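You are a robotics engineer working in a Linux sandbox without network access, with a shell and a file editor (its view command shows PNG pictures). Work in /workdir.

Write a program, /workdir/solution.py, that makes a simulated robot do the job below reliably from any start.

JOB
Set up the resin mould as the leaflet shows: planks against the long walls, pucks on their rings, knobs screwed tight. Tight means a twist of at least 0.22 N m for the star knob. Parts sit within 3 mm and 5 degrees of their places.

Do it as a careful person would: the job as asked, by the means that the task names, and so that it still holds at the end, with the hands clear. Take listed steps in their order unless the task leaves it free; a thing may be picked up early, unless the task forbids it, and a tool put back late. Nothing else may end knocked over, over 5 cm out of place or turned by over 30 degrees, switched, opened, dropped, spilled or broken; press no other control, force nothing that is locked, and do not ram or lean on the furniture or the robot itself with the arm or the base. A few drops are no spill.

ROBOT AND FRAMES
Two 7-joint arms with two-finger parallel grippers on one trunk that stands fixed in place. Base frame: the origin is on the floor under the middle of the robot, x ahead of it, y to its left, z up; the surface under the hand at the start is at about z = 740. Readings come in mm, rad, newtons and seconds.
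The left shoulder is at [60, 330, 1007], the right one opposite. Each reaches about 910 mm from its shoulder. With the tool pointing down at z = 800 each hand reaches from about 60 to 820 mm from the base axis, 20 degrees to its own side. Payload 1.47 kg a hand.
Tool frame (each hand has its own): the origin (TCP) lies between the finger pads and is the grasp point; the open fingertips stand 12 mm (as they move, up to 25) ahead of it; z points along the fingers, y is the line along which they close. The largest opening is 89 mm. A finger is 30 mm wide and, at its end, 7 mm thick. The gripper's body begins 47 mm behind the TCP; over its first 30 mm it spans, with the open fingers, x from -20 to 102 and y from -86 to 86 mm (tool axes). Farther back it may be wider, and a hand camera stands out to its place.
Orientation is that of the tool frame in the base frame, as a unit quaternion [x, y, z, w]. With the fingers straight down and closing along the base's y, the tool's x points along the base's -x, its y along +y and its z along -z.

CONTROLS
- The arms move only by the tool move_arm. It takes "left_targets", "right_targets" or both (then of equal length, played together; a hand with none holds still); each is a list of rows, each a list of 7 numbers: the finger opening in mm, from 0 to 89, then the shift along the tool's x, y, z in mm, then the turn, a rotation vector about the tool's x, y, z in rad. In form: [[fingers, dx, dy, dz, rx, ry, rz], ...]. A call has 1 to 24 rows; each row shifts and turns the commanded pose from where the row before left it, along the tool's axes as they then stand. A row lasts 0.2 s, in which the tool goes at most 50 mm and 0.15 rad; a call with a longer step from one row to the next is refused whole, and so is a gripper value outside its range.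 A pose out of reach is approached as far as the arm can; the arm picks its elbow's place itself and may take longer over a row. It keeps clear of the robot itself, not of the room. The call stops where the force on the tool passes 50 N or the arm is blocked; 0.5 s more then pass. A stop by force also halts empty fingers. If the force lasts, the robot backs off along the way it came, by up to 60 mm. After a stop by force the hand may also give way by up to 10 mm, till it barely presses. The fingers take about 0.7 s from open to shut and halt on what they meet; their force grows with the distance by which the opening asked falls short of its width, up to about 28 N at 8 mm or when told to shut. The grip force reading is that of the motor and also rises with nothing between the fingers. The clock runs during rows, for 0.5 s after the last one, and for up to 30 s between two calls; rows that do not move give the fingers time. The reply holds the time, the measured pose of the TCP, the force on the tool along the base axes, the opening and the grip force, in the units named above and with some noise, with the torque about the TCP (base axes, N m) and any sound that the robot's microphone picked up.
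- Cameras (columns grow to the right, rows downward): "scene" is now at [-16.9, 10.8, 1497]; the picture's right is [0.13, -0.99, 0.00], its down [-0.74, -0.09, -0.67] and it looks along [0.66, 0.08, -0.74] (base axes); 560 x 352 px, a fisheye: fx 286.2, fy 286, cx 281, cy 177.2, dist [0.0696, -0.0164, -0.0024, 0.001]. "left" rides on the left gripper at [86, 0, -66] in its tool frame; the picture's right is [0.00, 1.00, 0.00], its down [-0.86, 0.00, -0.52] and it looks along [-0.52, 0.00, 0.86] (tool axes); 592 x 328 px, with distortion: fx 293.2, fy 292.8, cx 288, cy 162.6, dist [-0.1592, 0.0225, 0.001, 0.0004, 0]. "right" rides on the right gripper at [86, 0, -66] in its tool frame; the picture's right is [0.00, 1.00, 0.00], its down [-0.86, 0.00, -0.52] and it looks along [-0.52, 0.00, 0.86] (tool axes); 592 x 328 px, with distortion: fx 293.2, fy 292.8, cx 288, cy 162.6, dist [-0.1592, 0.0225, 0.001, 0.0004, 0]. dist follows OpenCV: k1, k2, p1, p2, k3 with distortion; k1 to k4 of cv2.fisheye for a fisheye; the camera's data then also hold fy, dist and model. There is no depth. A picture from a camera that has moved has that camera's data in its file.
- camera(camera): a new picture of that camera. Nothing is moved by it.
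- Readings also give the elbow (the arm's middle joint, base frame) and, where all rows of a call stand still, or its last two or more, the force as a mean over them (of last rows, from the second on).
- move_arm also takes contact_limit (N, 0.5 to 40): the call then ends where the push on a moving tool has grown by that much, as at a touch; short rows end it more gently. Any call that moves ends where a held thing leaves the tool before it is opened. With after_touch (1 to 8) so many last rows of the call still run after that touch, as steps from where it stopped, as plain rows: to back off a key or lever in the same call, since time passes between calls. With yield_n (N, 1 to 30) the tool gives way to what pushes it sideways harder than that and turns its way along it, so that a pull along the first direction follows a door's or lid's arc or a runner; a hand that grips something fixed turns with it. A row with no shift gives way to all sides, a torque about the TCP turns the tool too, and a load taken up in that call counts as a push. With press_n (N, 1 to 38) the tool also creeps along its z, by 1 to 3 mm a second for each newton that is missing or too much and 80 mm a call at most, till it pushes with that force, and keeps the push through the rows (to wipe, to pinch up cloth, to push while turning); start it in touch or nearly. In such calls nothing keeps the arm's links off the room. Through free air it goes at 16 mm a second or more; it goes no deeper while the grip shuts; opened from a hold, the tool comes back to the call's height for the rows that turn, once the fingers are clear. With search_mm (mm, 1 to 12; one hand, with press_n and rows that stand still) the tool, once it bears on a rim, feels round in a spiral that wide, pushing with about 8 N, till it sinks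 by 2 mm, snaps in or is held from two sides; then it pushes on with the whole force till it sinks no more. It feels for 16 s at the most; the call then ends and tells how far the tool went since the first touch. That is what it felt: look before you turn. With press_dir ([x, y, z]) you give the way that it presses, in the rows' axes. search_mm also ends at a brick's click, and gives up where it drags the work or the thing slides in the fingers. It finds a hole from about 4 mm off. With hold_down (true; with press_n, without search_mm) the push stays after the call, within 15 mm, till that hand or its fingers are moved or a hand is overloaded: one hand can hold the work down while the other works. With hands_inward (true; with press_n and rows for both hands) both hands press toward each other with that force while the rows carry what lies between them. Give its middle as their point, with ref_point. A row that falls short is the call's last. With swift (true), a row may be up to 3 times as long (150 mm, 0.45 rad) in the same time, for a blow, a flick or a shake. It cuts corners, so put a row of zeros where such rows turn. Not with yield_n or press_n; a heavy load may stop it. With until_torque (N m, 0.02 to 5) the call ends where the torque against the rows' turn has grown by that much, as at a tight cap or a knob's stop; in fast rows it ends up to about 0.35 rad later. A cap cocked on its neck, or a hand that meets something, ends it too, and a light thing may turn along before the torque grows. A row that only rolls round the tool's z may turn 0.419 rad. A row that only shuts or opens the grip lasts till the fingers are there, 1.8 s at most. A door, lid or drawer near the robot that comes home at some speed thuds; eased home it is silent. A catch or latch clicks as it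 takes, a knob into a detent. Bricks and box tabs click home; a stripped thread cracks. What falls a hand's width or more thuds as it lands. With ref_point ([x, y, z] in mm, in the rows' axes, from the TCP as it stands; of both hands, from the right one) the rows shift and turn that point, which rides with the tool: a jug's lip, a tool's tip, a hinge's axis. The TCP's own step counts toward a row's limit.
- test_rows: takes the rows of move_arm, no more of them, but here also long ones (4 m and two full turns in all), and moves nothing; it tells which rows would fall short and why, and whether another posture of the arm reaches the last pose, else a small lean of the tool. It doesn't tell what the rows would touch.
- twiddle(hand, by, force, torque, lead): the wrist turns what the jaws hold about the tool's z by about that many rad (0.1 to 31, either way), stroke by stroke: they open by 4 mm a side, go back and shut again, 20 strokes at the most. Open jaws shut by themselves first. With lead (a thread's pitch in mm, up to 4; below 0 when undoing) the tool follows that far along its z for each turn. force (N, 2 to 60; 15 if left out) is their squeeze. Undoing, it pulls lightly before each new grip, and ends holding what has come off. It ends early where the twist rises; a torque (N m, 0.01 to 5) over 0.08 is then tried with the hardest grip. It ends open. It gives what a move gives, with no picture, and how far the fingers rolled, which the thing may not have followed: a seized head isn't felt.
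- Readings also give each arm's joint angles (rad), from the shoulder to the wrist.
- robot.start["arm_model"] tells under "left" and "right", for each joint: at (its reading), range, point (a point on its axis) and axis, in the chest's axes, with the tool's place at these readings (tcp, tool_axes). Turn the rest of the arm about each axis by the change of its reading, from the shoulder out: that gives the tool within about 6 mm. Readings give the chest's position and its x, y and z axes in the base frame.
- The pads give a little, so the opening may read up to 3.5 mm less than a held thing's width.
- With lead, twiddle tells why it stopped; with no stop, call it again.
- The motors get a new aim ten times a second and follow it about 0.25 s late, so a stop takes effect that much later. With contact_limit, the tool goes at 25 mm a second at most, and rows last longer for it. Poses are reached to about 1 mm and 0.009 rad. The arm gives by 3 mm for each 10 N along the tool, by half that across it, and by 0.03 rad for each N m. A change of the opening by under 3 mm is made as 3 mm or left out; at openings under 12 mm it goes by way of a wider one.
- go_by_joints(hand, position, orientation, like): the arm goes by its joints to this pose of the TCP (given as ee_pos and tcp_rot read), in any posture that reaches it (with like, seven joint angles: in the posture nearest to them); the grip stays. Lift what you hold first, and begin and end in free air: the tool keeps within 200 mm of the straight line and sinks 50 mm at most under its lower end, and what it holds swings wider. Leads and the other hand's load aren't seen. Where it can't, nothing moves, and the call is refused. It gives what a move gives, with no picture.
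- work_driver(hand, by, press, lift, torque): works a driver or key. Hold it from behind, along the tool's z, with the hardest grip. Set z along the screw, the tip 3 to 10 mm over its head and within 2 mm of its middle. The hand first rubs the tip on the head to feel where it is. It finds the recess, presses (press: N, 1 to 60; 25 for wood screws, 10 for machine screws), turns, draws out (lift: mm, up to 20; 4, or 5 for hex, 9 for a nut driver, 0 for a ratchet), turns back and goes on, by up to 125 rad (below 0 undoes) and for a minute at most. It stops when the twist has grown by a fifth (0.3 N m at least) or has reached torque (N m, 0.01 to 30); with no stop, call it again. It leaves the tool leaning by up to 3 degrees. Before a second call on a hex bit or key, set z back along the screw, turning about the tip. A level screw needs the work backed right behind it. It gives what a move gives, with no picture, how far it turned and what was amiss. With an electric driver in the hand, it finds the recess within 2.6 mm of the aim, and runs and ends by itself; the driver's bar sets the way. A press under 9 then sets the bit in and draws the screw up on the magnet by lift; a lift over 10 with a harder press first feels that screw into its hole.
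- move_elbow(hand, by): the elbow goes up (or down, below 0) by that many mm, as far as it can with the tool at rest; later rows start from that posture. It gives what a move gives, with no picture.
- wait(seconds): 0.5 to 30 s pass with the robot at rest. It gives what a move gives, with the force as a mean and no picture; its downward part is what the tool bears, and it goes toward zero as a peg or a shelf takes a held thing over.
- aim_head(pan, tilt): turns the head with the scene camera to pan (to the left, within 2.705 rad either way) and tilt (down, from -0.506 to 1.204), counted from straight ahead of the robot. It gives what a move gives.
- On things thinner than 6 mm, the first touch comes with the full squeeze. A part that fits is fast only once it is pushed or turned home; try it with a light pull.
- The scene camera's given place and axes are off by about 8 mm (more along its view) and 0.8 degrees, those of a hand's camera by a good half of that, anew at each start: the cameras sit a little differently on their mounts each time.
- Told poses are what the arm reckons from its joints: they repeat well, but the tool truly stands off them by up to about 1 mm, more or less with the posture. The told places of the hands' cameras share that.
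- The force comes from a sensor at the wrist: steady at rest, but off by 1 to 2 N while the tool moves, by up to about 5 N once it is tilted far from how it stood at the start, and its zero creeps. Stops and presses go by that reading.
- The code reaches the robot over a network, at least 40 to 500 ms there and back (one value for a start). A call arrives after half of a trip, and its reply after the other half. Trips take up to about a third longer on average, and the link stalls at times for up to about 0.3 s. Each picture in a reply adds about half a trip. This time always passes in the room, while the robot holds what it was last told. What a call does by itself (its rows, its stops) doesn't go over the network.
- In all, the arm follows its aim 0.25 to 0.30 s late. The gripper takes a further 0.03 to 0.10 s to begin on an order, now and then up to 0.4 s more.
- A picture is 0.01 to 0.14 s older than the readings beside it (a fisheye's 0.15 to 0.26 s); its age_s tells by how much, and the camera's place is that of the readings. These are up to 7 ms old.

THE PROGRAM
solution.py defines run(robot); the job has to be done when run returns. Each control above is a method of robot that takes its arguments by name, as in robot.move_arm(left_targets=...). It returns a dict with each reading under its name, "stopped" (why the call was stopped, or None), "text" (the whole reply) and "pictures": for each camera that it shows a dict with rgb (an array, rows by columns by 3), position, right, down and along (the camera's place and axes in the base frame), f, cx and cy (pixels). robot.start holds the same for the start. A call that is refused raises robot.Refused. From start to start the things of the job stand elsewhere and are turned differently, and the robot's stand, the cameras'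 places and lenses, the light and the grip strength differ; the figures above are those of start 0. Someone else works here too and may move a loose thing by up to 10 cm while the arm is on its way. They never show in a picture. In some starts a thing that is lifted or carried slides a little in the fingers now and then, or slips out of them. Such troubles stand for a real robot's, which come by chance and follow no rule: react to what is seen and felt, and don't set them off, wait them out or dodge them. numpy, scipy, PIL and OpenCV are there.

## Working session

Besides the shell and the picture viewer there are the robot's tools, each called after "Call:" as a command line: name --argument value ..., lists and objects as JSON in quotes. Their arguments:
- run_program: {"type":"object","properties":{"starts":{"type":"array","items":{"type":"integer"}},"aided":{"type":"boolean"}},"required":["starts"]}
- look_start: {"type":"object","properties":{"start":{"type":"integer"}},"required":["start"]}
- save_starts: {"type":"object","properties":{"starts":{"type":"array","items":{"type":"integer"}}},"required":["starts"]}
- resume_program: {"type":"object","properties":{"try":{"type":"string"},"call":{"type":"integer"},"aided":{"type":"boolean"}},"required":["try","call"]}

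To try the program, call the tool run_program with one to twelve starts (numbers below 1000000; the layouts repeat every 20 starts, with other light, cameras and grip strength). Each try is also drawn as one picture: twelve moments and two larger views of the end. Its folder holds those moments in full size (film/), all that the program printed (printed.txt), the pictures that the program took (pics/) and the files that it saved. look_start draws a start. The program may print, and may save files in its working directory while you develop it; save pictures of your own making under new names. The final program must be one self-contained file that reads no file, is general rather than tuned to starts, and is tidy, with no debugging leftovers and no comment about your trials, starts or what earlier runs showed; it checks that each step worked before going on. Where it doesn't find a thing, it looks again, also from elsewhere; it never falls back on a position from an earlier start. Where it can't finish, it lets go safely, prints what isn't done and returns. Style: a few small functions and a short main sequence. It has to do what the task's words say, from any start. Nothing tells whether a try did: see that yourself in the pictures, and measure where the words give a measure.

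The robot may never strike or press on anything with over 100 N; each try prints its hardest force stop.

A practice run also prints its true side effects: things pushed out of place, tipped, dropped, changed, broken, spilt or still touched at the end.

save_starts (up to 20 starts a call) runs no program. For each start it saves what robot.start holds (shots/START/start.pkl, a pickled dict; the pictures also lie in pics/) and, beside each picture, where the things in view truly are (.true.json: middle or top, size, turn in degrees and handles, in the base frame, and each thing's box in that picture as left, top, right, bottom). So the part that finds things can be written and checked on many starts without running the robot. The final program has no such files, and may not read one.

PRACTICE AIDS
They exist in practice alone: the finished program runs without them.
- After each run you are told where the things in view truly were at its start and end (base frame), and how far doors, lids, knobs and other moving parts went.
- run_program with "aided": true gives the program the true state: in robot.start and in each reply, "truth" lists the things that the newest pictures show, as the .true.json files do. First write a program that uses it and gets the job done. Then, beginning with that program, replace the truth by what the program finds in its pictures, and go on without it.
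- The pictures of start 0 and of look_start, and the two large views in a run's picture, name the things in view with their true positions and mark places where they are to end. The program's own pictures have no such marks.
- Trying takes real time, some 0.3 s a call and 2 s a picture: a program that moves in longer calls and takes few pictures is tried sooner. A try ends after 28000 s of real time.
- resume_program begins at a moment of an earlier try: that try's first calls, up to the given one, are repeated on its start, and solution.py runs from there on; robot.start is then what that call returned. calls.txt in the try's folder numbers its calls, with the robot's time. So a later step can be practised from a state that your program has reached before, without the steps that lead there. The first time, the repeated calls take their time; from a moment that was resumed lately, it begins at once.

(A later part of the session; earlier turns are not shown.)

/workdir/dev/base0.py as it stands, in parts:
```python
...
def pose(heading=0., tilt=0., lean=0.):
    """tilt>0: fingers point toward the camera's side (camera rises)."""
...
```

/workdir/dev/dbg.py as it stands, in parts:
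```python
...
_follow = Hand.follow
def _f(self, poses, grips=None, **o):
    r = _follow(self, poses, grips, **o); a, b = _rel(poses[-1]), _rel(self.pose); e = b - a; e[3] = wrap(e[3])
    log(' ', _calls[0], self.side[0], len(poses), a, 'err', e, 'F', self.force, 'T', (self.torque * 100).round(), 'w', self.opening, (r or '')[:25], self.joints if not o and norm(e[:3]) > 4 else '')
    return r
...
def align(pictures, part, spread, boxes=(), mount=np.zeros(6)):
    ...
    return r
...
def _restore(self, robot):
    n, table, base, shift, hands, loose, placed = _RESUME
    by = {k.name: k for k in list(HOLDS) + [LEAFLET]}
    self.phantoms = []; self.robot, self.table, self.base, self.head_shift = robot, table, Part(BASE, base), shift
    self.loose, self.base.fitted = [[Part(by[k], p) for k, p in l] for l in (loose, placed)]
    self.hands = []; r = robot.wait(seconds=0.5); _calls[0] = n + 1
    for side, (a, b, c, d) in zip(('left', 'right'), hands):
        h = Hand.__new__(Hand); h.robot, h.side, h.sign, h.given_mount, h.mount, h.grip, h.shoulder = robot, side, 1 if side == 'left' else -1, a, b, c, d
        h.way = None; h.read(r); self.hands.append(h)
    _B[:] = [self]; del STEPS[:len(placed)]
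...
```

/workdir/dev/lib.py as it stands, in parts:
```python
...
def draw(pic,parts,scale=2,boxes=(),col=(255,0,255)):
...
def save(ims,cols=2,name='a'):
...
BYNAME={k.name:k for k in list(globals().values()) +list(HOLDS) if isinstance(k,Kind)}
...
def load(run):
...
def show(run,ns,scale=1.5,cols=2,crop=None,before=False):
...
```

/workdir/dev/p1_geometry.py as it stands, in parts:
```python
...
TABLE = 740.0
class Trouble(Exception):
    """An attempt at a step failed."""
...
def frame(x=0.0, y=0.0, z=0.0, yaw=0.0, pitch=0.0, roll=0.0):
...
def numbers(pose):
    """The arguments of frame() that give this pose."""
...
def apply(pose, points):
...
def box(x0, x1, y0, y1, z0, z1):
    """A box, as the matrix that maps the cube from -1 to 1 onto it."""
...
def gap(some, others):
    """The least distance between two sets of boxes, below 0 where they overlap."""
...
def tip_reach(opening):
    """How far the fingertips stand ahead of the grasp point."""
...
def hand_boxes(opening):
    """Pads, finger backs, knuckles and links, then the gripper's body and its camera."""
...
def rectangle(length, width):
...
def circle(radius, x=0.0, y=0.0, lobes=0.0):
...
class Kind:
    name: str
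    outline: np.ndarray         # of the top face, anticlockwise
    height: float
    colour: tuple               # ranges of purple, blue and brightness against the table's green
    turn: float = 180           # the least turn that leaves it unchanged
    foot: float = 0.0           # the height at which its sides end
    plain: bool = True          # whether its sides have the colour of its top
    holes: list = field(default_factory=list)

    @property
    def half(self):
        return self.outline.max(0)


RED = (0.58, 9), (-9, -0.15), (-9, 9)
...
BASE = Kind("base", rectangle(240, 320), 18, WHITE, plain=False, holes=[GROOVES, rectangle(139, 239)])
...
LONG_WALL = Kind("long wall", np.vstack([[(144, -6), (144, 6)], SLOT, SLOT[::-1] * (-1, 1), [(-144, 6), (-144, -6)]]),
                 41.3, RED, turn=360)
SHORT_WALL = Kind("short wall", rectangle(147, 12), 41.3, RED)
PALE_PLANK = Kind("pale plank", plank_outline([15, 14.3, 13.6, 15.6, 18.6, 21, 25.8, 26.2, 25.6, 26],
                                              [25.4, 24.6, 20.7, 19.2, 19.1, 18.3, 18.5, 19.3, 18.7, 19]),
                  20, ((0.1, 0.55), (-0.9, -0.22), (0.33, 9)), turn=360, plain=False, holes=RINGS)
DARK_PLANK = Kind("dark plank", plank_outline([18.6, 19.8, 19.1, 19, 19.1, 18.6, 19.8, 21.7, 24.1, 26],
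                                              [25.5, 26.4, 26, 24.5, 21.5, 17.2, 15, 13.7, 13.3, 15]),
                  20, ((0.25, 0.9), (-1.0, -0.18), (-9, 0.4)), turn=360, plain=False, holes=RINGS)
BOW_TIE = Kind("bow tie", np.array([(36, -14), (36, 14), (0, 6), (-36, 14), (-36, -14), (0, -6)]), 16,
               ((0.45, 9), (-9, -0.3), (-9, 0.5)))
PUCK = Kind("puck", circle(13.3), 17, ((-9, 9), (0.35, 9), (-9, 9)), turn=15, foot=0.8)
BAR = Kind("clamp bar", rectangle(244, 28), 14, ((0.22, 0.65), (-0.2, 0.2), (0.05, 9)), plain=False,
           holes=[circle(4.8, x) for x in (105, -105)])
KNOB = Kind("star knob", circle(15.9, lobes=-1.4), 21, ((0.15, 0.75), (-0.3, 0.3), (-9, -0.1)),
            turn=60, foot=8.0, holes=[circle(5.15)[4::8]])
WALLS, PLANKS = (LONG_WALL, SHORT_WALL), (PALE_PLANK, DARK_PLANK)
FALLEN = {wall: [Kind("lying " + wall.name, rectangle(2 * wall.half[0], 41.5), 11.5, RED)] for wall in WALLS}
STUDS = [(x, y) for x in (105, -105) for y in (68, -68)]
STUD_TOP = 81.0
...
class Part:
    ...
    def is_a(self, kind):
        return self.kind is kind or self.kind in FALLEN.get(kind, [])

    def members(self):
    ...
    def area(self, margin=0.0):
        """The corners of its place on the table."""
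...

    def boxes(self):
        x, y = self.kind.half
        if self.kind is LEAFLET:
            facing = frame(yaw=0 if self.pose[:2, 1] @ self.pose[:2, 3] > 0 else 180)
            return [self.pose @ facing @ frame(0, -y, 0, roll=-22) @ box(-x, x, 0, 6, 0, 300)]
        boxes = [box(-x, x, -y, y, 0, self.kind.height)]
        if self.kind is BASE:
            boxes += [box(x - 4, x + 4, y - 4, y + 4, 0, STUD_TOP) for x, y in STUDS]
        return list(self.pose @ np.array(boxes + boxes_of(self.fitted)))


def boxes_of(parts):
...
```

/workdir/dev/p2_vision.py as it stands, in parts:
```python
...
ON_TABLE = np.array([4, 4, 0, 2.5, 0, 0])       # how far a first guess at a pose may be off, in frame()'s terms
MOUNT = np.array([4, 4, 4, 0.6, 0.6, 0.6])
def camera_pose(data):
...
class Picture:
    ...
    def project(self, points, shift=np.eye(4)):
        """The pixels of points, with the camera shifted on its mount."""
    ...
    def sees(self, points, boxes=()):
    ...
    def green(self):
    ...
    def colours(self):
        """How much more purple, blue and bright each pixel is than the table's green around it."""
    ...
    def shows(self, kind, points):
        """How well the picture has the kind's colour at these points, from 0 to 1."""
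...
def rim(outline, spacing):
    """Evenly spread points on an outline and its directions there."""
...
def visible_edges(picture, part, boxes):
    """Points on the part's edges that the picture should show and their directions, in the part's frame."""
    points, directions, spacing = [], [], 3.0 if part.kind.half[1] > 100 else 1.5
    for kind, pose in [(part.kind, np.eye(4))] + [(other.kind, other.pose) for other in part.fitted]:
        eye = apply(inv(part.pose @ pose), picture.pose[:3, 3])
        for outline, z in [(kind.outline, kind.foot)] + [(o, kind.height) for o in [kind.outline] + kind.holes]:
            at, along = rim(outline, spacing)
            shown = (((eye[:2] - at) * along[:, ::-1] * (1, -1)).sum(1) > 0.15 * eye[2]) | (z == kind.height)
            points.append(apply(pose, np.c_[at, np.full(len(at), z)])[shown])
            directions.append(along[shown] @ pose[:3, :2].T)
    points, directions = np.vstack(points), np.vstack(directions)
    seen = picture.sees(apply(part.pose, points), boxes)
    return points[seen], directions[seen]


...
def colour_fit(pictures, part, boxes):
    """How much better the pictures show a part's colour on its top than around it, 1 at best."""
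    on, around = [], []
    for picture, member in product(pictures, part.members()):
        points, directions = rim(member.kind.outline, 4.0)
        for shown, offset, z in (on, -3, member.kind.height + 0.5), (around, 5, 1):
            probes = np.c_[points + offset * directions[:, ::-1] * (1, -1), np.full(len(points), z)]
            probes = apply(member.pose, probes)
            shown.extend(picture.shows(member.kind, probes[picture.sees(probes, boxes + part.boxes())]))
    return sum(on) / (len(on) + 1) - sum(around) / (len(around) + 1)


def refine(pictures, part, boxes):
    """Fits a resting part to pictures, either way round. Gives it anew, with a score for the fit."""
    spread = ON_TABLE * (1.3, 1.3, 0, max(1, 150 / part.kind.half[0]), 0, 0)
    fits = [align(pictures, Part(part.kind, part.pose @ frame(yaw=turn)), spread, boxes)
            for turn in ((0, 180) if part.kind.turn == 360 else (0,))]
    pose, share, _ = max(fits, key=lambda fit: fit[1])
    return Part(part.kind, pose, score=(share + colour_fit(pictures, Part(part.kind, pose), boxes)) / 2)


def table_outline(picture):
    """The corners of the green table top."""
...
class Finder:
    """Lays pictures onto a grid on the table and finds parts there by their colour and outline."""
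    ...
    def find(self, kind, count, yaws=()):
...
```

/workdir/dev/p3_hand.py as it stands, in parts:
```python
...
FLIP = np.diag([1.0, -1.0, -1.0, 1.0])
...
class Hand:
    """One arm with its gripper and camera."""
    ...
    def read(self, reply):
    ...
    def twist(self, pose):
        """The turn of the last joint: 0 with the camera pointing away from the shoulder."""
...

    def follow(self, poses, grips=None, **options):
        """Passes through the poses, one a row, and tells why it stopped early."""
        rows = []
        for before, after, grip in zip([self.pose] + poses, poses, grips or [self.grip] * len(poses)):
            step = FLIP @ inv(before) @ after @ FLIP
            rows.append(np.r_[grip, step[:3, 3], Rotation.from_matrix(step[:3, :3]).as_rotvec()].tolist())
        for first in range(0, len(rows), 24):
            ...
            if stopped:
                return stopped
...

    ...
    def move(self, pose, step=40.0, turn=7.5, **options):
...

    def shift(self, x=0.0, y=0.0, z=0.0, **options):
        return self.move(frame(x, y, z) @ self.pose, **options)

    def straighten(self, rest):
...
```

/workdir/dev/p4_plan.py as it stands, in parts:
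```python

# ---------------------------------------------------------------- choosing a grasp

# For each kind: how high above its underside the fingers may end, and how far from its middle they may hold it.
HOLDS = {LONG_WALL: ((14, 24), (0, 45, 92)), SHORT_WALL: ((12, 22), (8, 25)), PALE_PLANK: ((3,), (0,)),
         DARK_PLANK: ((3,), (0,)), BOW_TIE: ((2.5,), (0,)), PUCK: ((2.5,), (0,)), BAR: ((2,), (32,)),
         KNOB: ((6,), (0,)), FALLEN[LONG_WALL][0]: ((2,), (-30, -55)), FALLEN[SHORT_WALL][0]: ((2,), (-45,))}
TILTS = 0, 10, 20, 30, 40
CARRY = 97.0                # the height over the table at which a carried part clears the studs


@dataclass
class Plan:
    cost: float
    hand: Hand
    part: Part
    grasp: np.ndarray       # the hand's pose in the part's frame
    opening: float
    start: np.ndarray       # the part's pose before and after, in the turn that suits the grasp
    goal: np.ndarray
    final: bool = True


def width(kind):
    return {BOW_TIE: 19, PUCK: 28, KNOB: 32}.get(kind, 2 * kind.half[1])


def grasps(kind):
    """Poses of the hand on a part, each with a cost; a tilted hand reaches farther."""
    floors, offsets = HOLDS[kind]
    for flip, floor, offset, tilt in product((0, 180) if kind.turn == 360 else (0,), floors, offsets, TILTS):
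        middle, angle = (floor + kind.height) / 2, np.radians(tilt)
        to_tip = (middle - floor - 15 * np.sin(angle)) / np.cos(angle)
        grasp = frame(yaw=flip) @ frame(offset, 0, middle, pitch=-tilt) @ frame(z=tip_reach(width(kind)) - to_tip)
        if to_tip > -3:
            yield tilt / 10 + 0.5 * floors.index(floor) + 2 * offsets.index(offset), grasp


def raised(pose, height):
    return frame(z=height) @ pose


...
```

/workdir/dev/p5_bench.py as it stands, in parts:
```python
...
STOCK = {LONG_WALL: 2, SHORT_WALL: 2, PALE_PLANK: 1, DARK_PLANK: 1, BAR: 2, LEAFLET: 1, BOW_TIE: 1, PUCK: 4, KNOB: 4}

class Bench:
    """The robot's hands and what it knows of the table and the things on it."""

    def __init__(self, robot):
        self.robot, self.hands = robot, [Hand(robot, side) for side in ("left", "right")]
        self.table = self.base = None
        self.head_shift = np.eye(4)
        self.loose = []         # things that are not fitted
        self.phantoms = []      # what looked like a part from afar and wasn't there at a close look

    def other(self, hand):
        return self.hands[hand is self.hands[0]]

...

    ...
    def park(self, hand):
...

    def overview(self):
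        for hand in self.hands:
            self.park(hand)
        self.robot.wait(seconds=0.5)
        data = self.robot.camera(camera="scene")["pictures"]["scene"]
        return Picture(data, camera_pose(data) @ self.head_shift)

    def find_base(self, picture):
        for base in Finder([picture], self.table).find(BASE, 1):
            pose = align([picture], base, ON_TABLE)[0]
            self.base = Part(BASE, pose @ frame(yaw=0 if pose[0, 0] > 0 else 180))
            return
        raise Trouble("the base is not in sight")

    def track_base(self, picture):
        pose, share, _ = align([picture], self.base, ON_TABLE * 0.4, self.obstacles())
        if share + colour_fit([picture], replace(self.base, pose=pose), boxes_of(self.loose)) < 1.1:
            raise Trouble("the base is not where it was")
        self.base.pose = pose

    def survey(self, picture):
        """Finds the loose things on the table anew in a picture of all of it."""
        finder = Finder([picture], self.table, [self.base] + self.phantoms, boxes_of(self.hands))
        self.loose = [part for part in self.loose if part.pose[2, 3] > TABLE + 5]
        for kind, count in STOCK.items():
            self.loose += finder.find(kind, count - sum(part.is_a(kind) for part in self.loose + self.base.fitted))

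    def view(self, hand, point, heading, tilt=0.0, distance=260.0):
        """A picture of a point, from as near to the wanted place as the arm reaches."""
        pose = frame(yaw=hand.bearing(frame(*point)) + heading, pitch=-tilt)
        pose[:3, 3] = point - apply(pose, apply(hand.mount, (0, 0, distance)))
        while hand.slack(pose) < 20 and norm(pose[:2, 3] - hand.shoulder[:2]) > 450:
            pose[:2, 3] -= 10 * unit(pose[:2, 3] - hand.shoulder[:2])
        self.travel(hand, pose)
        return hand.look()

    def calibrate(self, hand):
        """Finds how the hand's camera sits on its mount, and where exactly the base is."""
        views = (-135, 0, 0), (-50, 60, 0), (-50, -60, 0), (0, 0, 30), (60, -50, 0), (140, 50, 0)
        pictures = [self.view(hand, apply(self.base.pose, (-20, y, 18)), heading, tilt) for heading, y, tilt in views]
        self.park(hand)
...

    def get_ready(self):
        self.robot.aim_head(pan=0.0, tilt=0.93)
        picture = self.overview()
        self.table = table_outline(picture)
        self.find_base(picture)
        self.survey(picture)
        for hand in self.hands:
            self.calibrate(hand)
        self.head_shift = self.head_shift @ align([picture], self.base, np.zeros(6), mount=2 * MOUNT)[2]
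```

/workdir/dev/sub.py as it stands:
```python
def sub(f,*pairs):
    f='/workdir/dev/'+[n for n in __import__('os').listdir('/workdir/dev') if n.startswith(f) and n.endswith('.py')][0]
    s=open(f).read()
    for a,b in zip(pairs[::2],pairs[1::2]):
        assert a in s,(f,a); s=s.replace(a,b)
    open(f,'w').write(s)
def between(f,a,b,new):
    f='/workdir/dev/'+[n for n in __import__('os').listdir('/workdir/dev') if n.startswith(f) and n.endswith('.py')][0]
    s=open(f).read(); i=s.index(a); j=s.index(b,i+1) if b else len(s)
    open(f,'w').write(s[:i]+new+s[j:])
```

```bash
cd /workdir; cp -r dev tmp/dev_020; cat > tmp/e1.py <<'E'
exec(open('dev/sub.py').read())
sub('p1','''    holes: list = field(default_factory=list)
''','''    holes: list = field(default_factory=list)
    lie: np.ndarray = field(default_factory=frame)      # its pose in the part's frame
''',
'circle(15.9, lobes=-1.4)','circle(15.9, lobes=-1.7)',
'''FALLEN = {wall: [Kind("lying " + wall.name, rectangle(2 * wall.half[0], 41.5), 11.5, RED)] for wall in WALLS}
''','''FALLEN = {wall: Kind("lying " + wall.name, rectangle(2 * wall.half[0], 41.5), 11.5, RED) for wall in WALLS}
FALLEN[KNOB] = replace(KNOB, name="tipped star knob", turn=360, lie=frame(-11, 0, 6.8, pitch=49) @ frame(yaw=30))
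''',
'''        return self.kind is kind or self.kind in FALLEN.get(kind, [])
''','''        return self.kind in (kind, FALLEN.get(kind))

    def is_raised(self):
        return self.pose[2, 3] > TABLE + 5
''',
'''        boxes = [box(-x, x, -y, y, 0, self.kind.height)]''','''        boxes = [self.kind.lie @ box(-x, x, -y, y, 0, self.kind.height)]''')
sub('p2','[(part.kind, np.eye(4))] +','[(part.kind, part.kind.lie)] +',
'probes = apply(member.pose, probes)','probes = apply(member.pose @ member.kind.lie, probes)',
'''    """Fits a resting part to pictures, either way round. Gives it anew, with a score for the fit."""''',
'''    """Fits a resting part to pictures, whichever way it is turned. Gives it anew, with a score for the fit."""''',
'''            for turn in ((0, 180) if part.kind.turn == 360 else (0,))]''',
'''            for turn in range(0, part.kind.turn, 30 if part.kind.half[0] < 20 else 180)]''')
sub('p1','    turn: float = 180           #','    turn: int = 180             #')
sub('p4','FALLEN[LONG_WALL][0]','FALLEN[LONG_WALL]','FALLEN[SHORT_WALL][0]','FALLEN[SHORT_WALL]')
E
python3 tmp/e1.py; cat > dev/t18.py <<'E'
exec(open('dev/lib.py').read())
T=FALLEN[KNOB]; ims=[]
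P,F=load('020_start2'); tr=dict(pickle.load(open('runs/020_start2/truth.pkl','rb')))
for n in range(26,len(P)):
    if P[n].hand is None: continue
    for t in tr.get(n,[]):
        if t['name']=='star knob' and t['tilt']>10:
            p=frame(*t['centre'][:2],740)
            if not P[n].sees(p[None,:3,3])[0]: continue
            a=refine([P[n]],Part(KNOB,p),[]); t0=time.time(); b=refine([P[n]],Part(T,p),[])
            print(n,t['centre'],t['yaw'],'upright %.2f'%a.score,'tipped %.2f'%b.score,numbers(b.pose),time.time()-t0)
            im=draw(P[n],[b],5); c=(P[n].project(p[:3,3]+(0,0,12))*5).astype(int); im=np.pad(im,((200,200),(200,200),(0,0)))
            ims.append(im[c[1]:c[1]+400,c[0]:c[0]+400])
if ims: save(ims,3)
out=[]
for run in ('020_start7','020_start9','020_start15'):
    P,F=load(run); seen=set()
    for f in F:
        if f[1]=='star knob' and f[2][2,3]<745 and (f[0],round(f[2][0,3]/20),round(f[2][1,3]/20)) not in seen:
            seen.add((f[0],round(f[2][0,3]/20),round(f[2][1,3]/20)))
            a=refine([P[f[0]]],Part(KNOB,f[2]),f[5]); b=refine([P[f[0]]],Part(T,f[2]),f[5]); out.append('%.2f/%.2f'%(a.score,b.score))
print(' '.join(out))
E
python3 dev/t18.py
```

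```text
27 [510.0, -165.0, 754.0] -8.0 upright 0.62 tipped 0.83 [ 511.79 -167.45  740.    -49.05    0.      0.  ] 0.955254316329956
28 [510.0, -165.0, 754.0] -8.0 upright 0.50 tipped 0.69 [ 512.27 -168.07  740.    -48.27    0.     -0.  ] 1.0172510147094727
0.52/0.40 0.45/0.42 0.89/0.04 0.76/0.72 0.81/0.69 0.92/0.84 0.94/0.73 0.85/0.68 0.92/0.59 0.94/0.63 0.87/0.75 0.56/0.35 0.21/0.07 0.37/0.60 0.90/0.70 0.85/0.68 0.91/0.71 0.88/0.70 0.82/0.79 0.84/0.69 0.84/0.64 0.90/0.71 0.88/0.75 0.89/0.66 0.95/0.64 0.00/0.00 0.00/0.00 0.88/0.72 0.71/0.71 0.91/0.77 0.81/0.69 0.89/0.77 0.78/0.69 0.87/0.68 0.77/0.64 0.87/0.63 0.82/0.69 0.80/0.74 0.75/0.70 0.71/0.68 0.89/0.73 0.81/0.71 0.81/0.66 0.87/0.68 0.74/0.70 0.81/0.73 0.85/0.72 0.82/0.77 0.73/0.69 0.89/0.65 0.69/0.67 0.67/0.67 -0.12/-0.36 0.68/0.67 0.88/0.68 0.70/0.54
```

View /workdir/tmp/a.png

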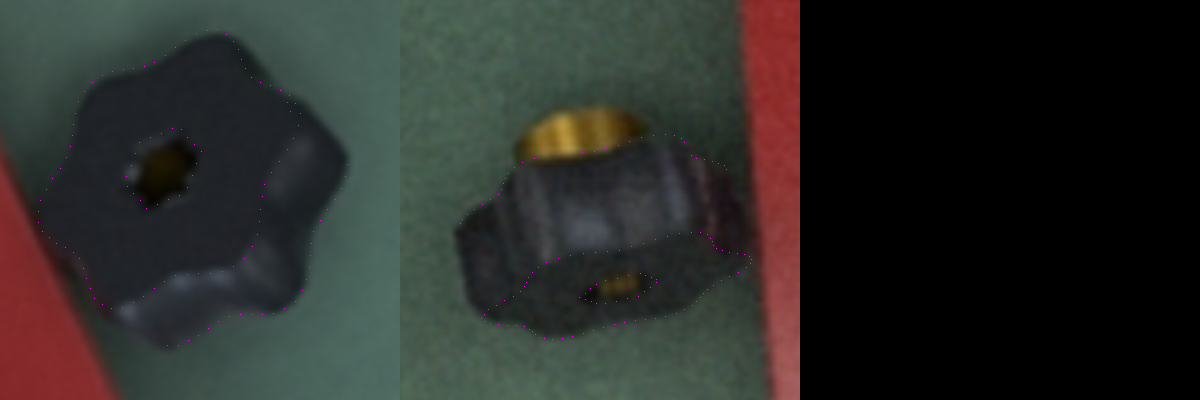

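```bash
cd /workdir; cat > tmp/e2.py <<'E'
exec(open('dev/sub.py').read())
# ---- hand
sub('p3','''    def shift(self, x=0.0, y=0.0, z=0.0, **options):
        return self.move(frame(x, y, z) @ self.pose, **options)
''','''    def press(self, poses):
        """Passes through the poses while it bears down with 5 N."""
        down = FLIP[:3, :3] @ self.pose[:3, :3].T @ (0, 0, -1)
        return self.follow(poses, press_n=5, press_dir=down.tolist())
''',
'''    def follow(self, poses, grips=None, **options):''','''    def follow(self, poses, **options):''',
'''        for before, after, grip in zip([self.pose] + poses, poses, grips or [self.grip] * len(poses)):''',
'''        for before, after in zip([self.pose] + poses, poses):''',
'rows.append(np.r_[grip, step','rows.append(np.r_[self.grip, step')
open('dev/p4_plan.py','w').write('''

# ---------------------------------------------------------------- choosing a grasp

# For each kind: how high above its underside the fingers may end, and how far from its middle they may hold it.
HOLDS = {LONG_WALL: ((14, 24), (0, 45, 92)), SHORT_WALL: ((12, 22), (8, 25)), PALE_PLANK: ((3,), (0,)),
         DARK_PLANK: ((3,), (0,)), BOW_TIE: ((2.5,), (0,)), PUCK: ((2.5,), (0,)), BAR: ((2,), (32,)),
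         KNOB: ((6,), (0,)), FALLEN[LONG_WALL]: ((2,), (-30, -55)), FALLEN[SHORT_WALL]: ((2,), (-45,)),
         FALLEN[KNOB]: ((9,), (0,))}
TILTS = 0, 10, 20, 30, 40
CARRY = 97.0                # the height over the table at which a carried part clears the studs


@dataclass
class Plan:
    cost: float
    hand: Hand
    part: Part
    grasp: np.ndarray       # the hand's pose in the part's frame
    opening: float          # of the fingers before they grasp; 0 if they only drag the part
    start: np.ndarray       # the part's pose before and after, in the turn that suits the grasp
    goal: np.ndarray
    final: bool = True


def width(kind):
    return {BOW_TIE: 19, PUCK: 28, KNOB: 32, FALLEN[KNOB]: 35.5}.get(kind, 2 * kind.half[1])


def grasps(kind):
    """Poses of the hand on a part, each with a cost; a tilted hand reaches farther."""
    floors, offsets = HOLDS[kind]
    flips = (0, 180) if kind in (LONG_WALL, *PLANKS) else (0,)
    for flip, floor, offset, tilt in product(flips, floors, offsets, TILTS):
        middle, angle = (floor + kind.height) / 2, np.radians(tilt)
        to_tip = (middle - floor - 15 * np.sin(angle)) / np.cos(angle)
        grasp = frame(yaw=flip) @ frame(offset, 0, middle, pitch=-tilt) @ frame(z=tip_reach(width(kind)) - to_tip)
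        if to_tip > -3:
            yield tilt / 10 + 0.5 * floors.index(floor) + 2 * offsets.index(offset), grasp


def fingertips(height, heading, tilt):
    """The pose of the hand whose closed fingertips reach down to a height."""
    return frame(z=height + 15 * np.sin(np.radians(tilt)), yaw=heading, pitch=-tilt) @ frame(z=tip_reach(0))


def raised(pose, height):
    return frame(z=height) @ pose


def leaned(pose, angle, pivot):
    """A wall's pose when it leans to one side about a line at this height."""
    return pose @ frame(z=pivot + abs(angle) / 10, roll=angle) @ frame(z=-pivot)


def hover(pose, grasp):
    """The hand's pose when it carries a part over this pose."""
    return raised(pose, max(TABLE + CARRY - pose[2, 3], 42)) @ grasp


def best_turn(hand, step, pose, grasp, opening, obstacles, sweep=0):
    """Of a pose's turns by a step, the one in which the hand is most at ease, with its cost."""
    options = [(np.inf, pose)]
    for turn in range(0, 360, step):
        turned = pose @ frame(yaw=turn)
        at = turned @ grasp
        swung = [turned @ frame(yaw=yaw) @ grasp for yaw in {-sweep, sweep}]
        slack = min(map(hand.slack, swung + [hover(turned, grasp)]))
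        if slack > 4:
            room = gap(at @ hand_boxes(opening), obstacles)
            cost = max(0, 35 - slack) / 4 + max(0, 6 - room) ** 2 / 3 + (abs(hand.twist(at)) / 110) ** 2
            options.append((cost if room > -3 else np.inf, turned))
    return min(options, key=lambda option: option[0])


def cheapest(plans):
    return min((way for way in plans if way.cost < np.inf), key=lambda way: way.cost, default=None)


def plan(hands, part, goals, obstacles):
    """The cheapest way to take a part to one of the goals in one grasp, or None. Each goal comes with a cost."""
    kind, plans = part.kind, []
    takes = [(12, 0, 0), (7, 0, 1.5)] + ([(14, 9, 12), (14, -9, 12)] if kind in WALLS else [])
    for hand, (cost, grasp), (extra, goal) in product(hands, grasps(kind), goals):
        sweep = 36 if kind is KNOB and goal[2, 3] > TABLE + 65 else 0
        put, end = best_turn(hand, kind.turn, goal, grasp, width(kind) + 7, obstacles, sweep)
        for margin, lean, penalty in takes if put < np.inf else ():
            opening = width(kind) + margin
            take, start = best_turn(hand, kind.turn, leaned(part.pose, lean, 28), grasp, opening, obstacles)
            total = cost + put + take + penalty + extra + norm((hand.pose - part.pose)[:2, 3]) / 300
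            plans.append(Plan(total, hand, part, grasp, opening, start, end))
    return cheapest(plans)


def plan_lift(hands, part, obstacles):
    return plan(hands, part, [(0, raised(part.pose, 60))], obstacles)


def plan_with_rest(hands, part, goals, obstacles, places):
    """The first leg of the cheapest way to a goal that sets the part down once and grasps it anew."""
    def legs():
        for place in places[:160]:
            first = plan(hands, part, [(0, place)], obstacles)
            second = first and plan(hands, Part(part.kind, place), goals, obstacles)
            if second:
                yield replace(first, cost=first.cost + second.cost, final=False)

    return cheapest(islice(legs(), 6))


def plan_drag(hands, part, obstacles, ground):
    """The shortest pull under closed fingertips that leaves room to grasp a part, or None."""
    def room(pose):
        return gap(Part(part.kind, raised(pose, 3)).boxes(), obstacles)

    def pulls(shift):
        for hand, tilt in product(hands, TILTS[:3]):
            tips = fingertips(part.kind.height, 0, tilt)
            cost, start = best_turn(hand, 30, part.pose, tips, 0, obstacles)
            if hand.slack(shift @ start @ tips) > 10 and gap(shift @ start @ tips @ hand_boxes(0), obstacles) > 0:
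                yield Plan(cost + tilt, hand, part, tips, 0.0, start, shift @ start)

    for distance, heading in product((15, 30, 55, 90, 130, 180), (0, 180, 90, 270, 45, 135, 225, 315)):
        direction = (part.pose @ frame(yaw=heading))[:3, 0]
        shifts = [frame(*direction * d) for d in np.linspace(0, distance, 10)]
        moved, rooms = Part(part.kind, shifts[-1] @ part.pose), [room(shift @ part.pose) for shift in shifts]
        if moved.lies_within(ground) > 10 and min(rooms) > min(rooms[0], 2) - 1:
            lift, pull = plan_lift(hands, moved, obstacles), cheapest(pulls(shifts[-1]))
            if lift and lift.cost < 14 and pull:
                return pull
    return None
''')
sub('p1','''    def boxes(self):
        x, y = self.kind.half
''','''    def lies_within(self, outline):
        """How far its corners lie inside an outline."""
        return min(cv2.pointPolygonTest(outline.astype(np.float32), tuple(corner), True) for corner in self.area())

    def boxes(self):
        x, y = self.kind.half
''')
# ---- bench
between('p5','class Bench:','    def other(','''class Bench:
    """The robot's hands and what it knows of the table and the things on it."""

    def __init__(self, robot):
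        self.robot, self.hands = robot, [Hand(robot, side) for side in ("left", "right")]
        self.table = self.base = self.scene = None
        self.head_shift = np.eye(4)
        self.loose = []         # things that are not fitted
        self.phantoms = []      # what looked like a part from afar and wasn't there at a close look
        self.misses = 0         # how many grasps in a row have failed

''')
between('p5','    def overview(','    def view(','''    def overview(self):
        """Takes a picture of the whole table, with both hands out of the way."""
        for hand in self.hands:
            self.park(hand)
        self.robot.wait(seconds=0.5)
        data = self.robot.camera(camera="scene")["pictures"]["scene"]
        self.scene = Picture(data, camera_pose(data) @ self.head_shift)

    def find_base(self):
        """Looks for the base in the overview; a known pose stands unless another one fits clearly better."""
        known, share, _ = align([self.scene], self.base, ON_TABLE * 0.4, self.obstacles()) if self.base else (0, -1, 0)
        for found in Finder([self.scene], self.table).find(BASE, 1):
            found.pose = found.pose @ frame(yaw=0 if found.pose[0, 0] > 0 else 180)
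            found.fitted = self.base.fitted if self.base else []
            found.pose, better, _ = align([self.scene], found, ON_TABLE * (2, 2, 0, 1, 0, 0), found.boxes())
            if better > share + 0.15:
                self.base = found
        if not self.base:
            raise Trouble("the base is not in sight")

    def track_base(self, picture):
        """Follows small shifts of the base, and tells whether the picture shows it."""
        pose, share, _ = align([picture], self.base, ON_TABLE * 0.4, self.obstacles())
        if share < 0.7:
            farther, better, _ = align([picture], self.base, ON_TABLE * (2, 2, 0, 0.6, 0, 0), self.obstacles())
            pose, share = (farther, better) if better > share + 0.12 else (pose, share)
        seen = share > 0.7 or share + colour_fit([picture], replace(self.base, pose=pose), boxes_of(self.loose)) > 1.1
        self.base.pose = pose if seen else self.base.pose
        return seen

    def survey(self):
        """Finds the loose things on the table anew in the overview."""
        finder = Finder([self.scene], self.table, [self.base] + self.phantoms, boxes_of(self.hands))
        self.loose = [part for part in self.loose if part.is_raised()]
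        for kind, count in STOCK.items():
            self.loose += finder.find(kind, count - sum(part.is_a(kind) for part in self.loose + self.base.fitted))

    def search(self, kind):
        """Looks over the table with the hands' cameras for a part that the overview doesn't show."""
        self.phantoms.clear()
        for hand, (x, y) in product(self.hands, ((300, 130), (400, 430), (660, 380))):
            self.park(self.other(hand))
            picture = self.view(hand, (x, y * hand.sign, TABLE), 0, distance=330)
            found = Finder([picture], self.table, [self.base] + self.loose, self.obstacles()).find(kind, 1)
            if found:
                self.loose += found
                return found
        raise Trouble(f"no {kind.name} is in sight")

    def is_bare(self, part):
        """Whether the overview shows nothing but the table at a part's place."""
        x, y = part.kind.half + 10
        pixels = self.scene.project(apply(part.pose, np.mgrid[-x:x:5, -y:y:5, 0:1].reshape(3, -1).T))
        return (~ndimage.map_coordinates(self.scene.green, pixels.T[::-1], order=0)).sum() < 12

    def resting_places(self, part, in_base=True):
        """Free places for a part on the base's floor and on the table, the roomiest and nearest first."""
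        kind, obstacles, rated = part.kind, self.obstacles(but=part), []
        for x, yaw in product((-25, 25), (90, -90)) if in_base and kind in WALLS else ():
            pose = self.base.pose @ frame(x, 0, BASE.height, yaw)
            if gap(Part(kind, raised(pose, 13)).boxes(), obstacles) > 12:
                rated.append((0, pose))
        for x, y, yaw in product(range(-260, 100, 60), range(-480, 481, 60), range(0, kind.turn, 45)):
            place = Part(kind, self.base.pose @ frame(x, y, 0, yaw))
            room = min(gap(place.boxes(), obstacles), place.lies_within(self.table) - 18)
            if room > 12:
                distance = norm(place.pose[:2, 3] - (350, self.base.pose[1, 3]))
                rated.append((distance + 6 * max(0, 50 - room) + 600 * (not self.is_bare(place)), place.pose))
        return [pose for _, pose in sorted(rated, key=lambda entry: entry[0])]

''')
between('p5','    def get_ready(',None,'''    def get_ready(self):
        """Finds the table and the base, and calibrates all three cameras on the base."""
        self.robot.aim_head(pan=0.0, tilt=0.93)
        self.overview()
        self.table = table_outline(self.scene)
        self.find_base()
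        self.survey()
        for hand in self.hands:
            self.calibrate(hand)
        self.head_shift = self.head_shift @ align([self.scene], self.base, np.zeros(6), mount=2 * MOUNT)[2]
        self.scene.pose = camera_pose(self.scene.data) @ self.head_shift
        self.table = table_outline(self.scene)
''')
E
python3 tmp/e2.py; sed -i 's/def _f(self, poses, grips=None, \*\*o):/def _f(self, poses, **o):/; s/_follow(self, poses, grips, \*\*o)/_follow(self, poses, **o)/; s/self.phantoms = \[\];/self.phantoms = []; self.misses = 0; self.scene = None;/' dev/dbg.py
cat > dev/t19.py <<'E'
# base re-finding in overviews and hand pictures
exec(open('dev/lib.py').read())
def bench_at(run,n):
    S=pickle.load(open(f'runs/{run}/states.pkl','rb')); P,F=load(run)
    return S,P,F
rng=np.random.default_rng(1)
for run in ('020_start7','020_start9','020_start15'):
    S,P,F=bench_at(run,0); out=[]
    fits=[f for f in F if f[1]=='base' and f[0]>13]
    for f in fits[::3]:
        b=Bench.__new__(Bench); b.loose=[]; b.table=S[1][1]
        fitted=[Part(BYNAME[a],p) for a,p in f[7]]
        o='n%d s%.2f:'%(len(fitted),f[6])
        for d in (0,6,12,25,60):
            a=rng.uniform(0,6.3); b.base=Part(BASE,f[3]@frame(d*np.cos(a),d*np.sin(a),0,rng.normal()*d/15),fitted=fitted)
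            ok=b.track_base(P[f[0]]); o+=' %s%.0f'%('+' if ok else '-',norm((b.base.pose-f[3])[:2,3]))
        n=max(i for i in range(f[0]) if P[i].hand is None); b.scene=P[n]; o+=' |'
        for d in (0,12,70):
            a=rng.uniform(0,6.3); b.base=Part(BASE,f[3]@frame(d*np.cos(a),d*np.sin(a),0,rng.normal()*d/15),fitted=fitted)
            b.find_base(); o+=' %.0f'%norm((b.base.pose-f[3])[:2,3])
        out.append(o)
    print(run,' ; '.join(out),flush=True)
E
time python3 dev/t19.py
```

```text
020_start7 n0 s1.00: +0 +0 +0 +0 -60 | 0 0 0 ; n1 s1.00: +0 +0 +0 -25 -60 | 0 2 2 ; n3 s0.95: +0 +0 +0 -25 -60 | 0 0 0 ; n4 s0.78: +0 +0 +0 -25 -60 | 0 1 1 ; n6 s0.71: +0 +1 +0 -25 -60 | 0 0 0 ; n7 s0.63: +0 +0 +0 +0 -60 | 0 12 70 ; n9 s0.51: +0 +0 -12 +1 -60 | 0 12 309 ; n10 s0.55: +0 +0 -12 -25 -60 | 0 12 70 ; n12 s0.74: +0 +0 +0 +0 -60 | 0 12 67 ; n13 s0.76: +0 +1 +0 -25 -60 | 0 12 70 ; n15 s0.62: +0 +0 +0 -25 -60 | 0 12 70 ; n16 s0.78: +0 +0 +0 +0 -60 | 0 312 70 ; n17 s0.70: +0 +0 +0 +0 -60 | 0 12 70 ; n17 s0.65: +0 +0 +0 +0 -60 | 0 12 70
020_start9 n0 s1.00: +0 +0 +0 +0 -60 | 0 0 0 ; n1 s0.99: +0 +0 +13 +0 -60 | 0 12 2 ; n3 s0.92: +0 +0 +11 -25 +62 | 0 12 70 ; n4 s0.70: +0 +1 +0 +0 -60 | 0 12 70 ; n6 s0.61: +0 +1 +1 +0 -60 | 0 1 1 ; n7 s0.65: +0 +2 +0 +0 -60 | 0 12 70 ; n9 s0.58: +0 +0 -12 -25 -60 | 0 12 70 ; n10 s0.66: +0 +1 +0 -25 -60 | 0 12 70 ; n12 s0.81: +0 +0 +0 +0 -60 | 0 63 63
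020_start15 n0 s1.00: +0 +0 +0 +0 +41 | 0 1 1 ; n1 s0.86: -0 -6 -12 -25 -60 | 0 0 0 ; n1 s0.85: +0 +0 -12 +0 -60 | 0 1 1 ; n3 s0.92: +0 +0 -12 +19 +55 | 0 1 1 ; n4 s0.84: +0 +4 +0 +25 -60 | 0 1 1 ; n6 s0.74: +0 +0 +0 +0 -60 | 0 12 70 ; n7 s0.79: +0 +0 +1 +0 -60 | 0 12 70 ; n9 s0.66: +0 +0 +0 -25 -60 | 0 12 70 ; n10 s0.61: +0 +0 -12 +0 -60 | 0 12 70 ; n12 s0.81: +0 +0 -12 -25 -60 | 0 311 70 ; n13 s0.84: +0 +0 +0 +0 -60 | 0 12 70 ; n13 s0.79: +0 +0 +0 +0 -60 | 0 12 324
real	2m50.798s
user	4m35.472s
sys	0m3.272s
```

```bash
cd /workdir; cat > dev/t20.py <<'E'
exec(open('dev/lib.py').read())
ims=[]
for run in ('020_start7','020_start9','020_start15','020_start2'):
    P,F=load(run); out=[]
    for f in F:
        if f[1]=='base' and f[0]>13:
            b=Part(BASE,f[3],fitted=[Part(BYNAME[a],p) for a,p in f[7]])
            c=colour_fit([P[f[0]]],b,f[5][len(b.boxes()):]); out.append('%d:%.2f/%.2f'%(len(b.fitted),f[6],c))
            if c<0.3 and len(ims)<2:
                pic=P[f[0]]; q=apply(b.pose,[(x,y,18) for x in(-110,0,110) for y in (-100,0,100)]); q=q[pic.sees(q,f[5])]
                print([pic.colours[int(v),int(u)] for u,v in pic.project(q)]); ims.append(draw(pic,[b],1,f[5])); ims.append((pic.green[...,None]*np.uint8([255,255,255])).astype(np.uint8))
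    print(run,' '.join(out))
save(ims)
E
python3 dev/t20.py
```

```text
020_start7 0:1.00/0.99 0:1.00/0.98 1:0.87/0.73 1:1.00/1.00 2:0.92/1.00 2:0.94/0.92 3:0.95/1.00 3:0.89/0.93 4:0.86/0.98 4:0.78/0.96 5:0.60/0.95 5:0.69/0.88 6:0.71/0.90 6:0.63/0.91 7:0.67/0.95 7:0.63/0.94 8:0.69/0.91 8:0.69/0.91 9:0.51/0.83 9:0.62/0.81 10:0.52/0.79 10:0.55/0.77 11:0.61/0.95 11:0.61/0.94 12:0.74/0.83 12:0.72/0.82 13:0.79/0.73 13:0.76/0.78 14:0.73/0.79 14:0.83/0.79 15:0.62/0.65 15:0.73/0.78 16:0.76/0.63 16:0.78/0.69 17:0.84/0.78 17:0.78/0.73 17:0.70/0.64 17:0.69/0.60 17:0.68/0.64 17:0.65/0.68
020_start9 0:1.00/0.99 0:1.00/0.99 1:0.95/0.78 1:0.99/0.99 2:0.93/0.99 2:0.90/0.99 3:0.92/1.00 3:0.83/0.90 4:0.61/1.00 4:0.70/0.93 5:0.61/0.90 5:0.66/0.89 6:0.61/0.87 6:0.57/0.91 7:0.57/0.94 7:0.65/0.92 8:0.64/0.92 8:0.76/0.91 9:0.58/0.87 9:0.58/0.88 10:0.67/0.85 10:0.66/0.84 11:0.64/0.89 11:0.68/0.89 12:0.81/0.76 12:0.80/0.75
[array([ 0.33, -0.06,  0.78]), array([ 0.35, -0.09,  0.66]), array([ 0.27, -0.12,  0.63])]
020_start15 0:1.00/0.99 0:1.00/0.31 1:0.86/0.20 1:0.86/0.04 1:0.85/0.05 1:0.84/0.45 1:0.85/0.99 2:0.81/0.99 2:0.93/0.97 3:0.92/1.00 3:0.90/0.88 4:0.78/1.00 4:0.84/1.00 5:0.68/0.99 5:0.75/0.98 6:0.74/0.91 6:0.77/0.85 7:0.74/0.95 7:0.79/0.93 8:0.76/0.95 8:0.77/0.93 9:0.66/0.83 9:0.64/0.81 10:0.62/0.83 10:0.61/0.84 11:0.66/0.79 11:0.65/0.89 12:0.81/0.80 12:0.80/0.78 13:0.89/0.81 13:0.84/0.83 13:0.85/0.83 13:0.76/0.81 13:0.79/0.83
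020_start2 0:1.00/0.12 0:1.00/0.78 1:0.89/0.92 1:0.97/1.00
```

View /workdir/tmp/a.png

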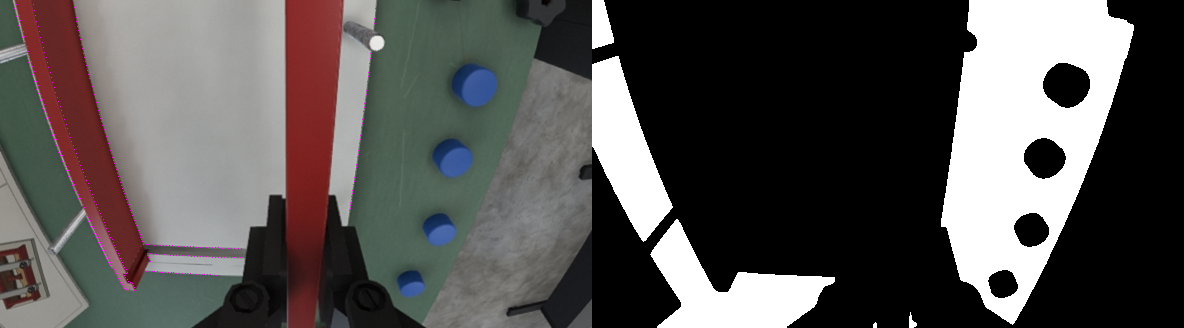

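```bash
cd /workdir; cat > dev/t21.py <<'E'
exec(open('dev/lib.py').read())
P,F=load('020_start15')
for f in F:
    if f[1]=='base' and f[0]>13 and len(f[7])==1:
        pic=P[f[0]]; part=Part(BASE,f[3],fitted=[Part(BYNAME[a],p) for a,p in f[7]]); boxes=f[5][len(part.boxes()):]
        for member in part.members():
            points, directions = rim(member.kind.outline, 4.0)
            for offset, z in (-3, member.kind.height + 0.5), (5, 1):
                probes = apply(member.pose, np.c_[points + offset * directions[:, ::-1] * (1, -1), np.full(len(points), z)])
                s=pic.sees(probes, boxes + part.boxes()); v=pic.shows(member.kind,probes[s]); px=pic.project(probes[s]).astype(int)
                print(f[0],member.kind.name,offset,s.sum(),v.mean() if len(v) else 0,np.median(pic.colours[px[:,1],px[:,0]],0) if len(v) else '')
        break
E
python3 dev/t21.py
```

```text
23 base -3 116 0.5129879538926858 [ 0.52 -0.27  0.46]
23 base 5 40 0.5727197890541316 [ 0.27 -0.06  0.43]
23 long wall -3 125 0.9871241121806716 [ 1.35 -1.01 -0.08]
23 long wall 5 0 0 
```

```bash
cd /workdir; cat >> dev/t21.py <<'E'
im=cv2.resize(pic.data['rgb'],None,fx=1.5,fy=1.5); print(pic.data['dist'])
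points, directions = rim(BASE.outline, 4.0)
for offset, z,col in (-3, 18.5,(255,255,0)), (5, 1,(0,255,255)):
    probes = apply(part.pose, np.c_[points + offset * directions[:, ::-1] * (1, -1), np.full(len(points), z)])
    for u in pic.project(probes[pic.sees(probes, boxes + part.boxes())])*1.5: cv2.circle(im,tuple(u.astype(int).tolist()),2,col,-1)
save([im],1)
E
python3 dev/t21.py | tail -1
```

```text
[-0.16  0.02  0.    0.    0.  ]
```

View /workdir/tmp/a.png

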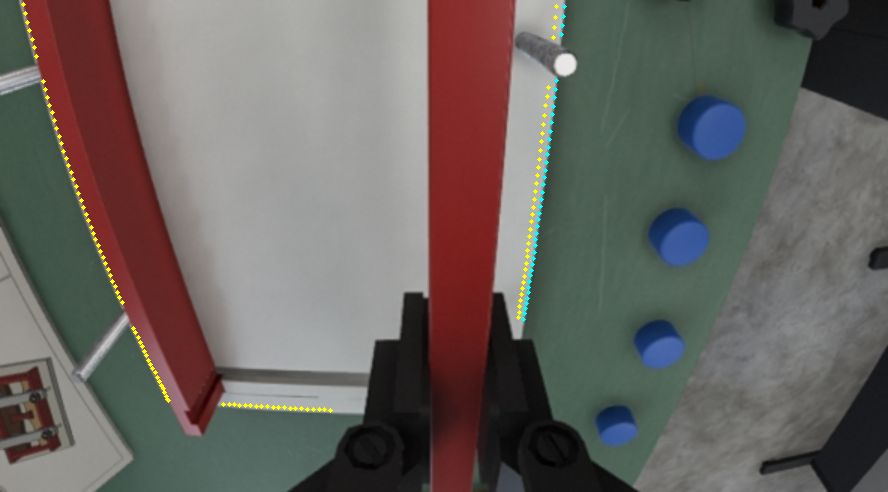

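```bash
cd /workdir; cat > tmp/e3.py <<'E'
exec(open('dev/sub.py').read())
between('p5','    def find_base(','    def survey(','''    def find_base(self):
        for base in Finder([self.scene], self.table).find(BASE, 1):
            pose = align([self.scene], base, ON_TABLE)[0]
            self.base = Part(BASE, pose @ frame(yaw=0 if pose[0, 0] > 0 else 180))
            return
        raise Trouble("the base is not in sight")

    def fit_base(self, picture, shift, spreads):
        """The base with its parts, fitted to a picture from a shifted pose, with the share of its edges found."""
        base = replace(self.base, pose=self.base.pose @ shift)
        for spread in spreads:
            base.pose, base.score, _ = align([picture], base, ON_TABLE * spread, boxes_of([base] + self.loose))
        return base

    def track_base(self, picture, shifts=(0,)):
        """Follows the base to where a picture clearly shows it, and tells whether it does."""
        base = self.fit_base(picture, frame(), [0.4])
        if base.score < 0.7 or len(shifts) > 1:
            fits = [self.fit_base(picture, frame(x, y), [2, 0.5]) for x, y in product(shifts, shifts)]
            base = max([replace(base, score=base.score + 0.12)] + fits, key=lambda fit: fit.score)
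        seen = base.score > 0.8 or base.score + colour_fit([picture], base, boxes_of(self.loose)) > 1.2
        self.base.pose = base.pose if seen else self.base.pose
        return seen

''')
E
python3 tmp/e3.py; cat > dev/t19.py <<'E'
# base re-finding in overviews and hand pictures
exec(open('dev/lib.py').read())
rng=np.random.default_rng(1)
for run in sys.argv[1:]:
    S=pickle.load(open(f'runs/{run}/states.pkl','rb')); P,F=load(run); out=[]
    fits=[f for f in F if f[1]=='base' and f[0]>13]
    for f in fits[1::5]:
        b=Bench.__new__(Bench); b.loose=[]; b.table=S[1][1]
        fitted=[Part(BYNAME[a],p) for a,p in f[7]]
        o='n%d s%.2f:'%(len(fitted),f[6])
        for d in (0,6,12,25,60):
            a=rng.uniform(0,6.3); b.base=Part(BASE,f[3]@frame(d*np.cos(a),d*np.sin(a),0,rng.normal()*d/15),fitted=fitted)
            ok=b.track_base(P[f[0]]); o+=' %s%.0f'%('+' if ok else '-',norm((b.base.pose-f[3])[:2,3]))
        n=max(i for i in range(f[0]) if P[i].hand is None); o+=' |'; t=time.time()
        for d in (0,12,80):
            a=rng.uniform(0,6.3); b.base=Part(BASE,f[3]@frame(d*np.cos(a),d*np.sin(a),0,rng.normal()*d/15),fitted=fitted)
            ok=b.track_base(P[n],range(-80,81,40)); o+=' %s%.1f'%('+' if ok else '-',norm((b.base.pose-f[3])[:2,3]))
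        out.append(o+' %.0fs'%((time.time()-t)/3))
    print(run,' ; '.join(out),flush=True)
E
export OMP_NUM_THREADS=1 OPENBLAS_NUM_THREADS=1; (timeout 560 python3 dev/t19.py 020_start9 & timeout 560 python3 dev/t19.py 020_start15; wait)
```

```text
020_start9 n0 s1.00: +0 +0 +0 +0 +51 | +0.1 +0.4 +0.2 4s ; n3 s0.92: +0 +0 +11 +0 -60 | +0.5 +0.7 +0.8 5s ; n5 s0.66: +0 +1 +0 -25 -60 | +0.8 +1.1 +1.3 7s ; n8 s0.64: +0 +1 +0 -25 -60 | +0.5 +0.7 +0.8 8s ; n10 s0.66: +0 +0 -12 -25 -60 | +0.8 +1.0 +1.0 7s
020_start15 n0 s1.00: +0 +0 +0 +0 -60 | +0.3 +0.2 +0.3 4s ; n1 s0.85: +0 +0 +0 -25 -60 | +0.4 +0.7 +0.8 5s ; n4 s0.78: +0 +3 -12 +9 -60 | +0.5 +0.6 +0.6 6s ; n6 s0.77: +0 +0 +0 +0 -60 | +0.7 +1.1 +1.3 7s ; n9 s0.66: +0 +0 +0 -25 -60 | +0.2 +0.6 +0.5 7s ; n11 s0.65: +0 +1 +0 +0 -60 | +0.4 +0.6 +1.0 7s ; n13 s0.85: +0 +0 +0 +0 -60 | +0.3 +0.5 +0.7 9s
```

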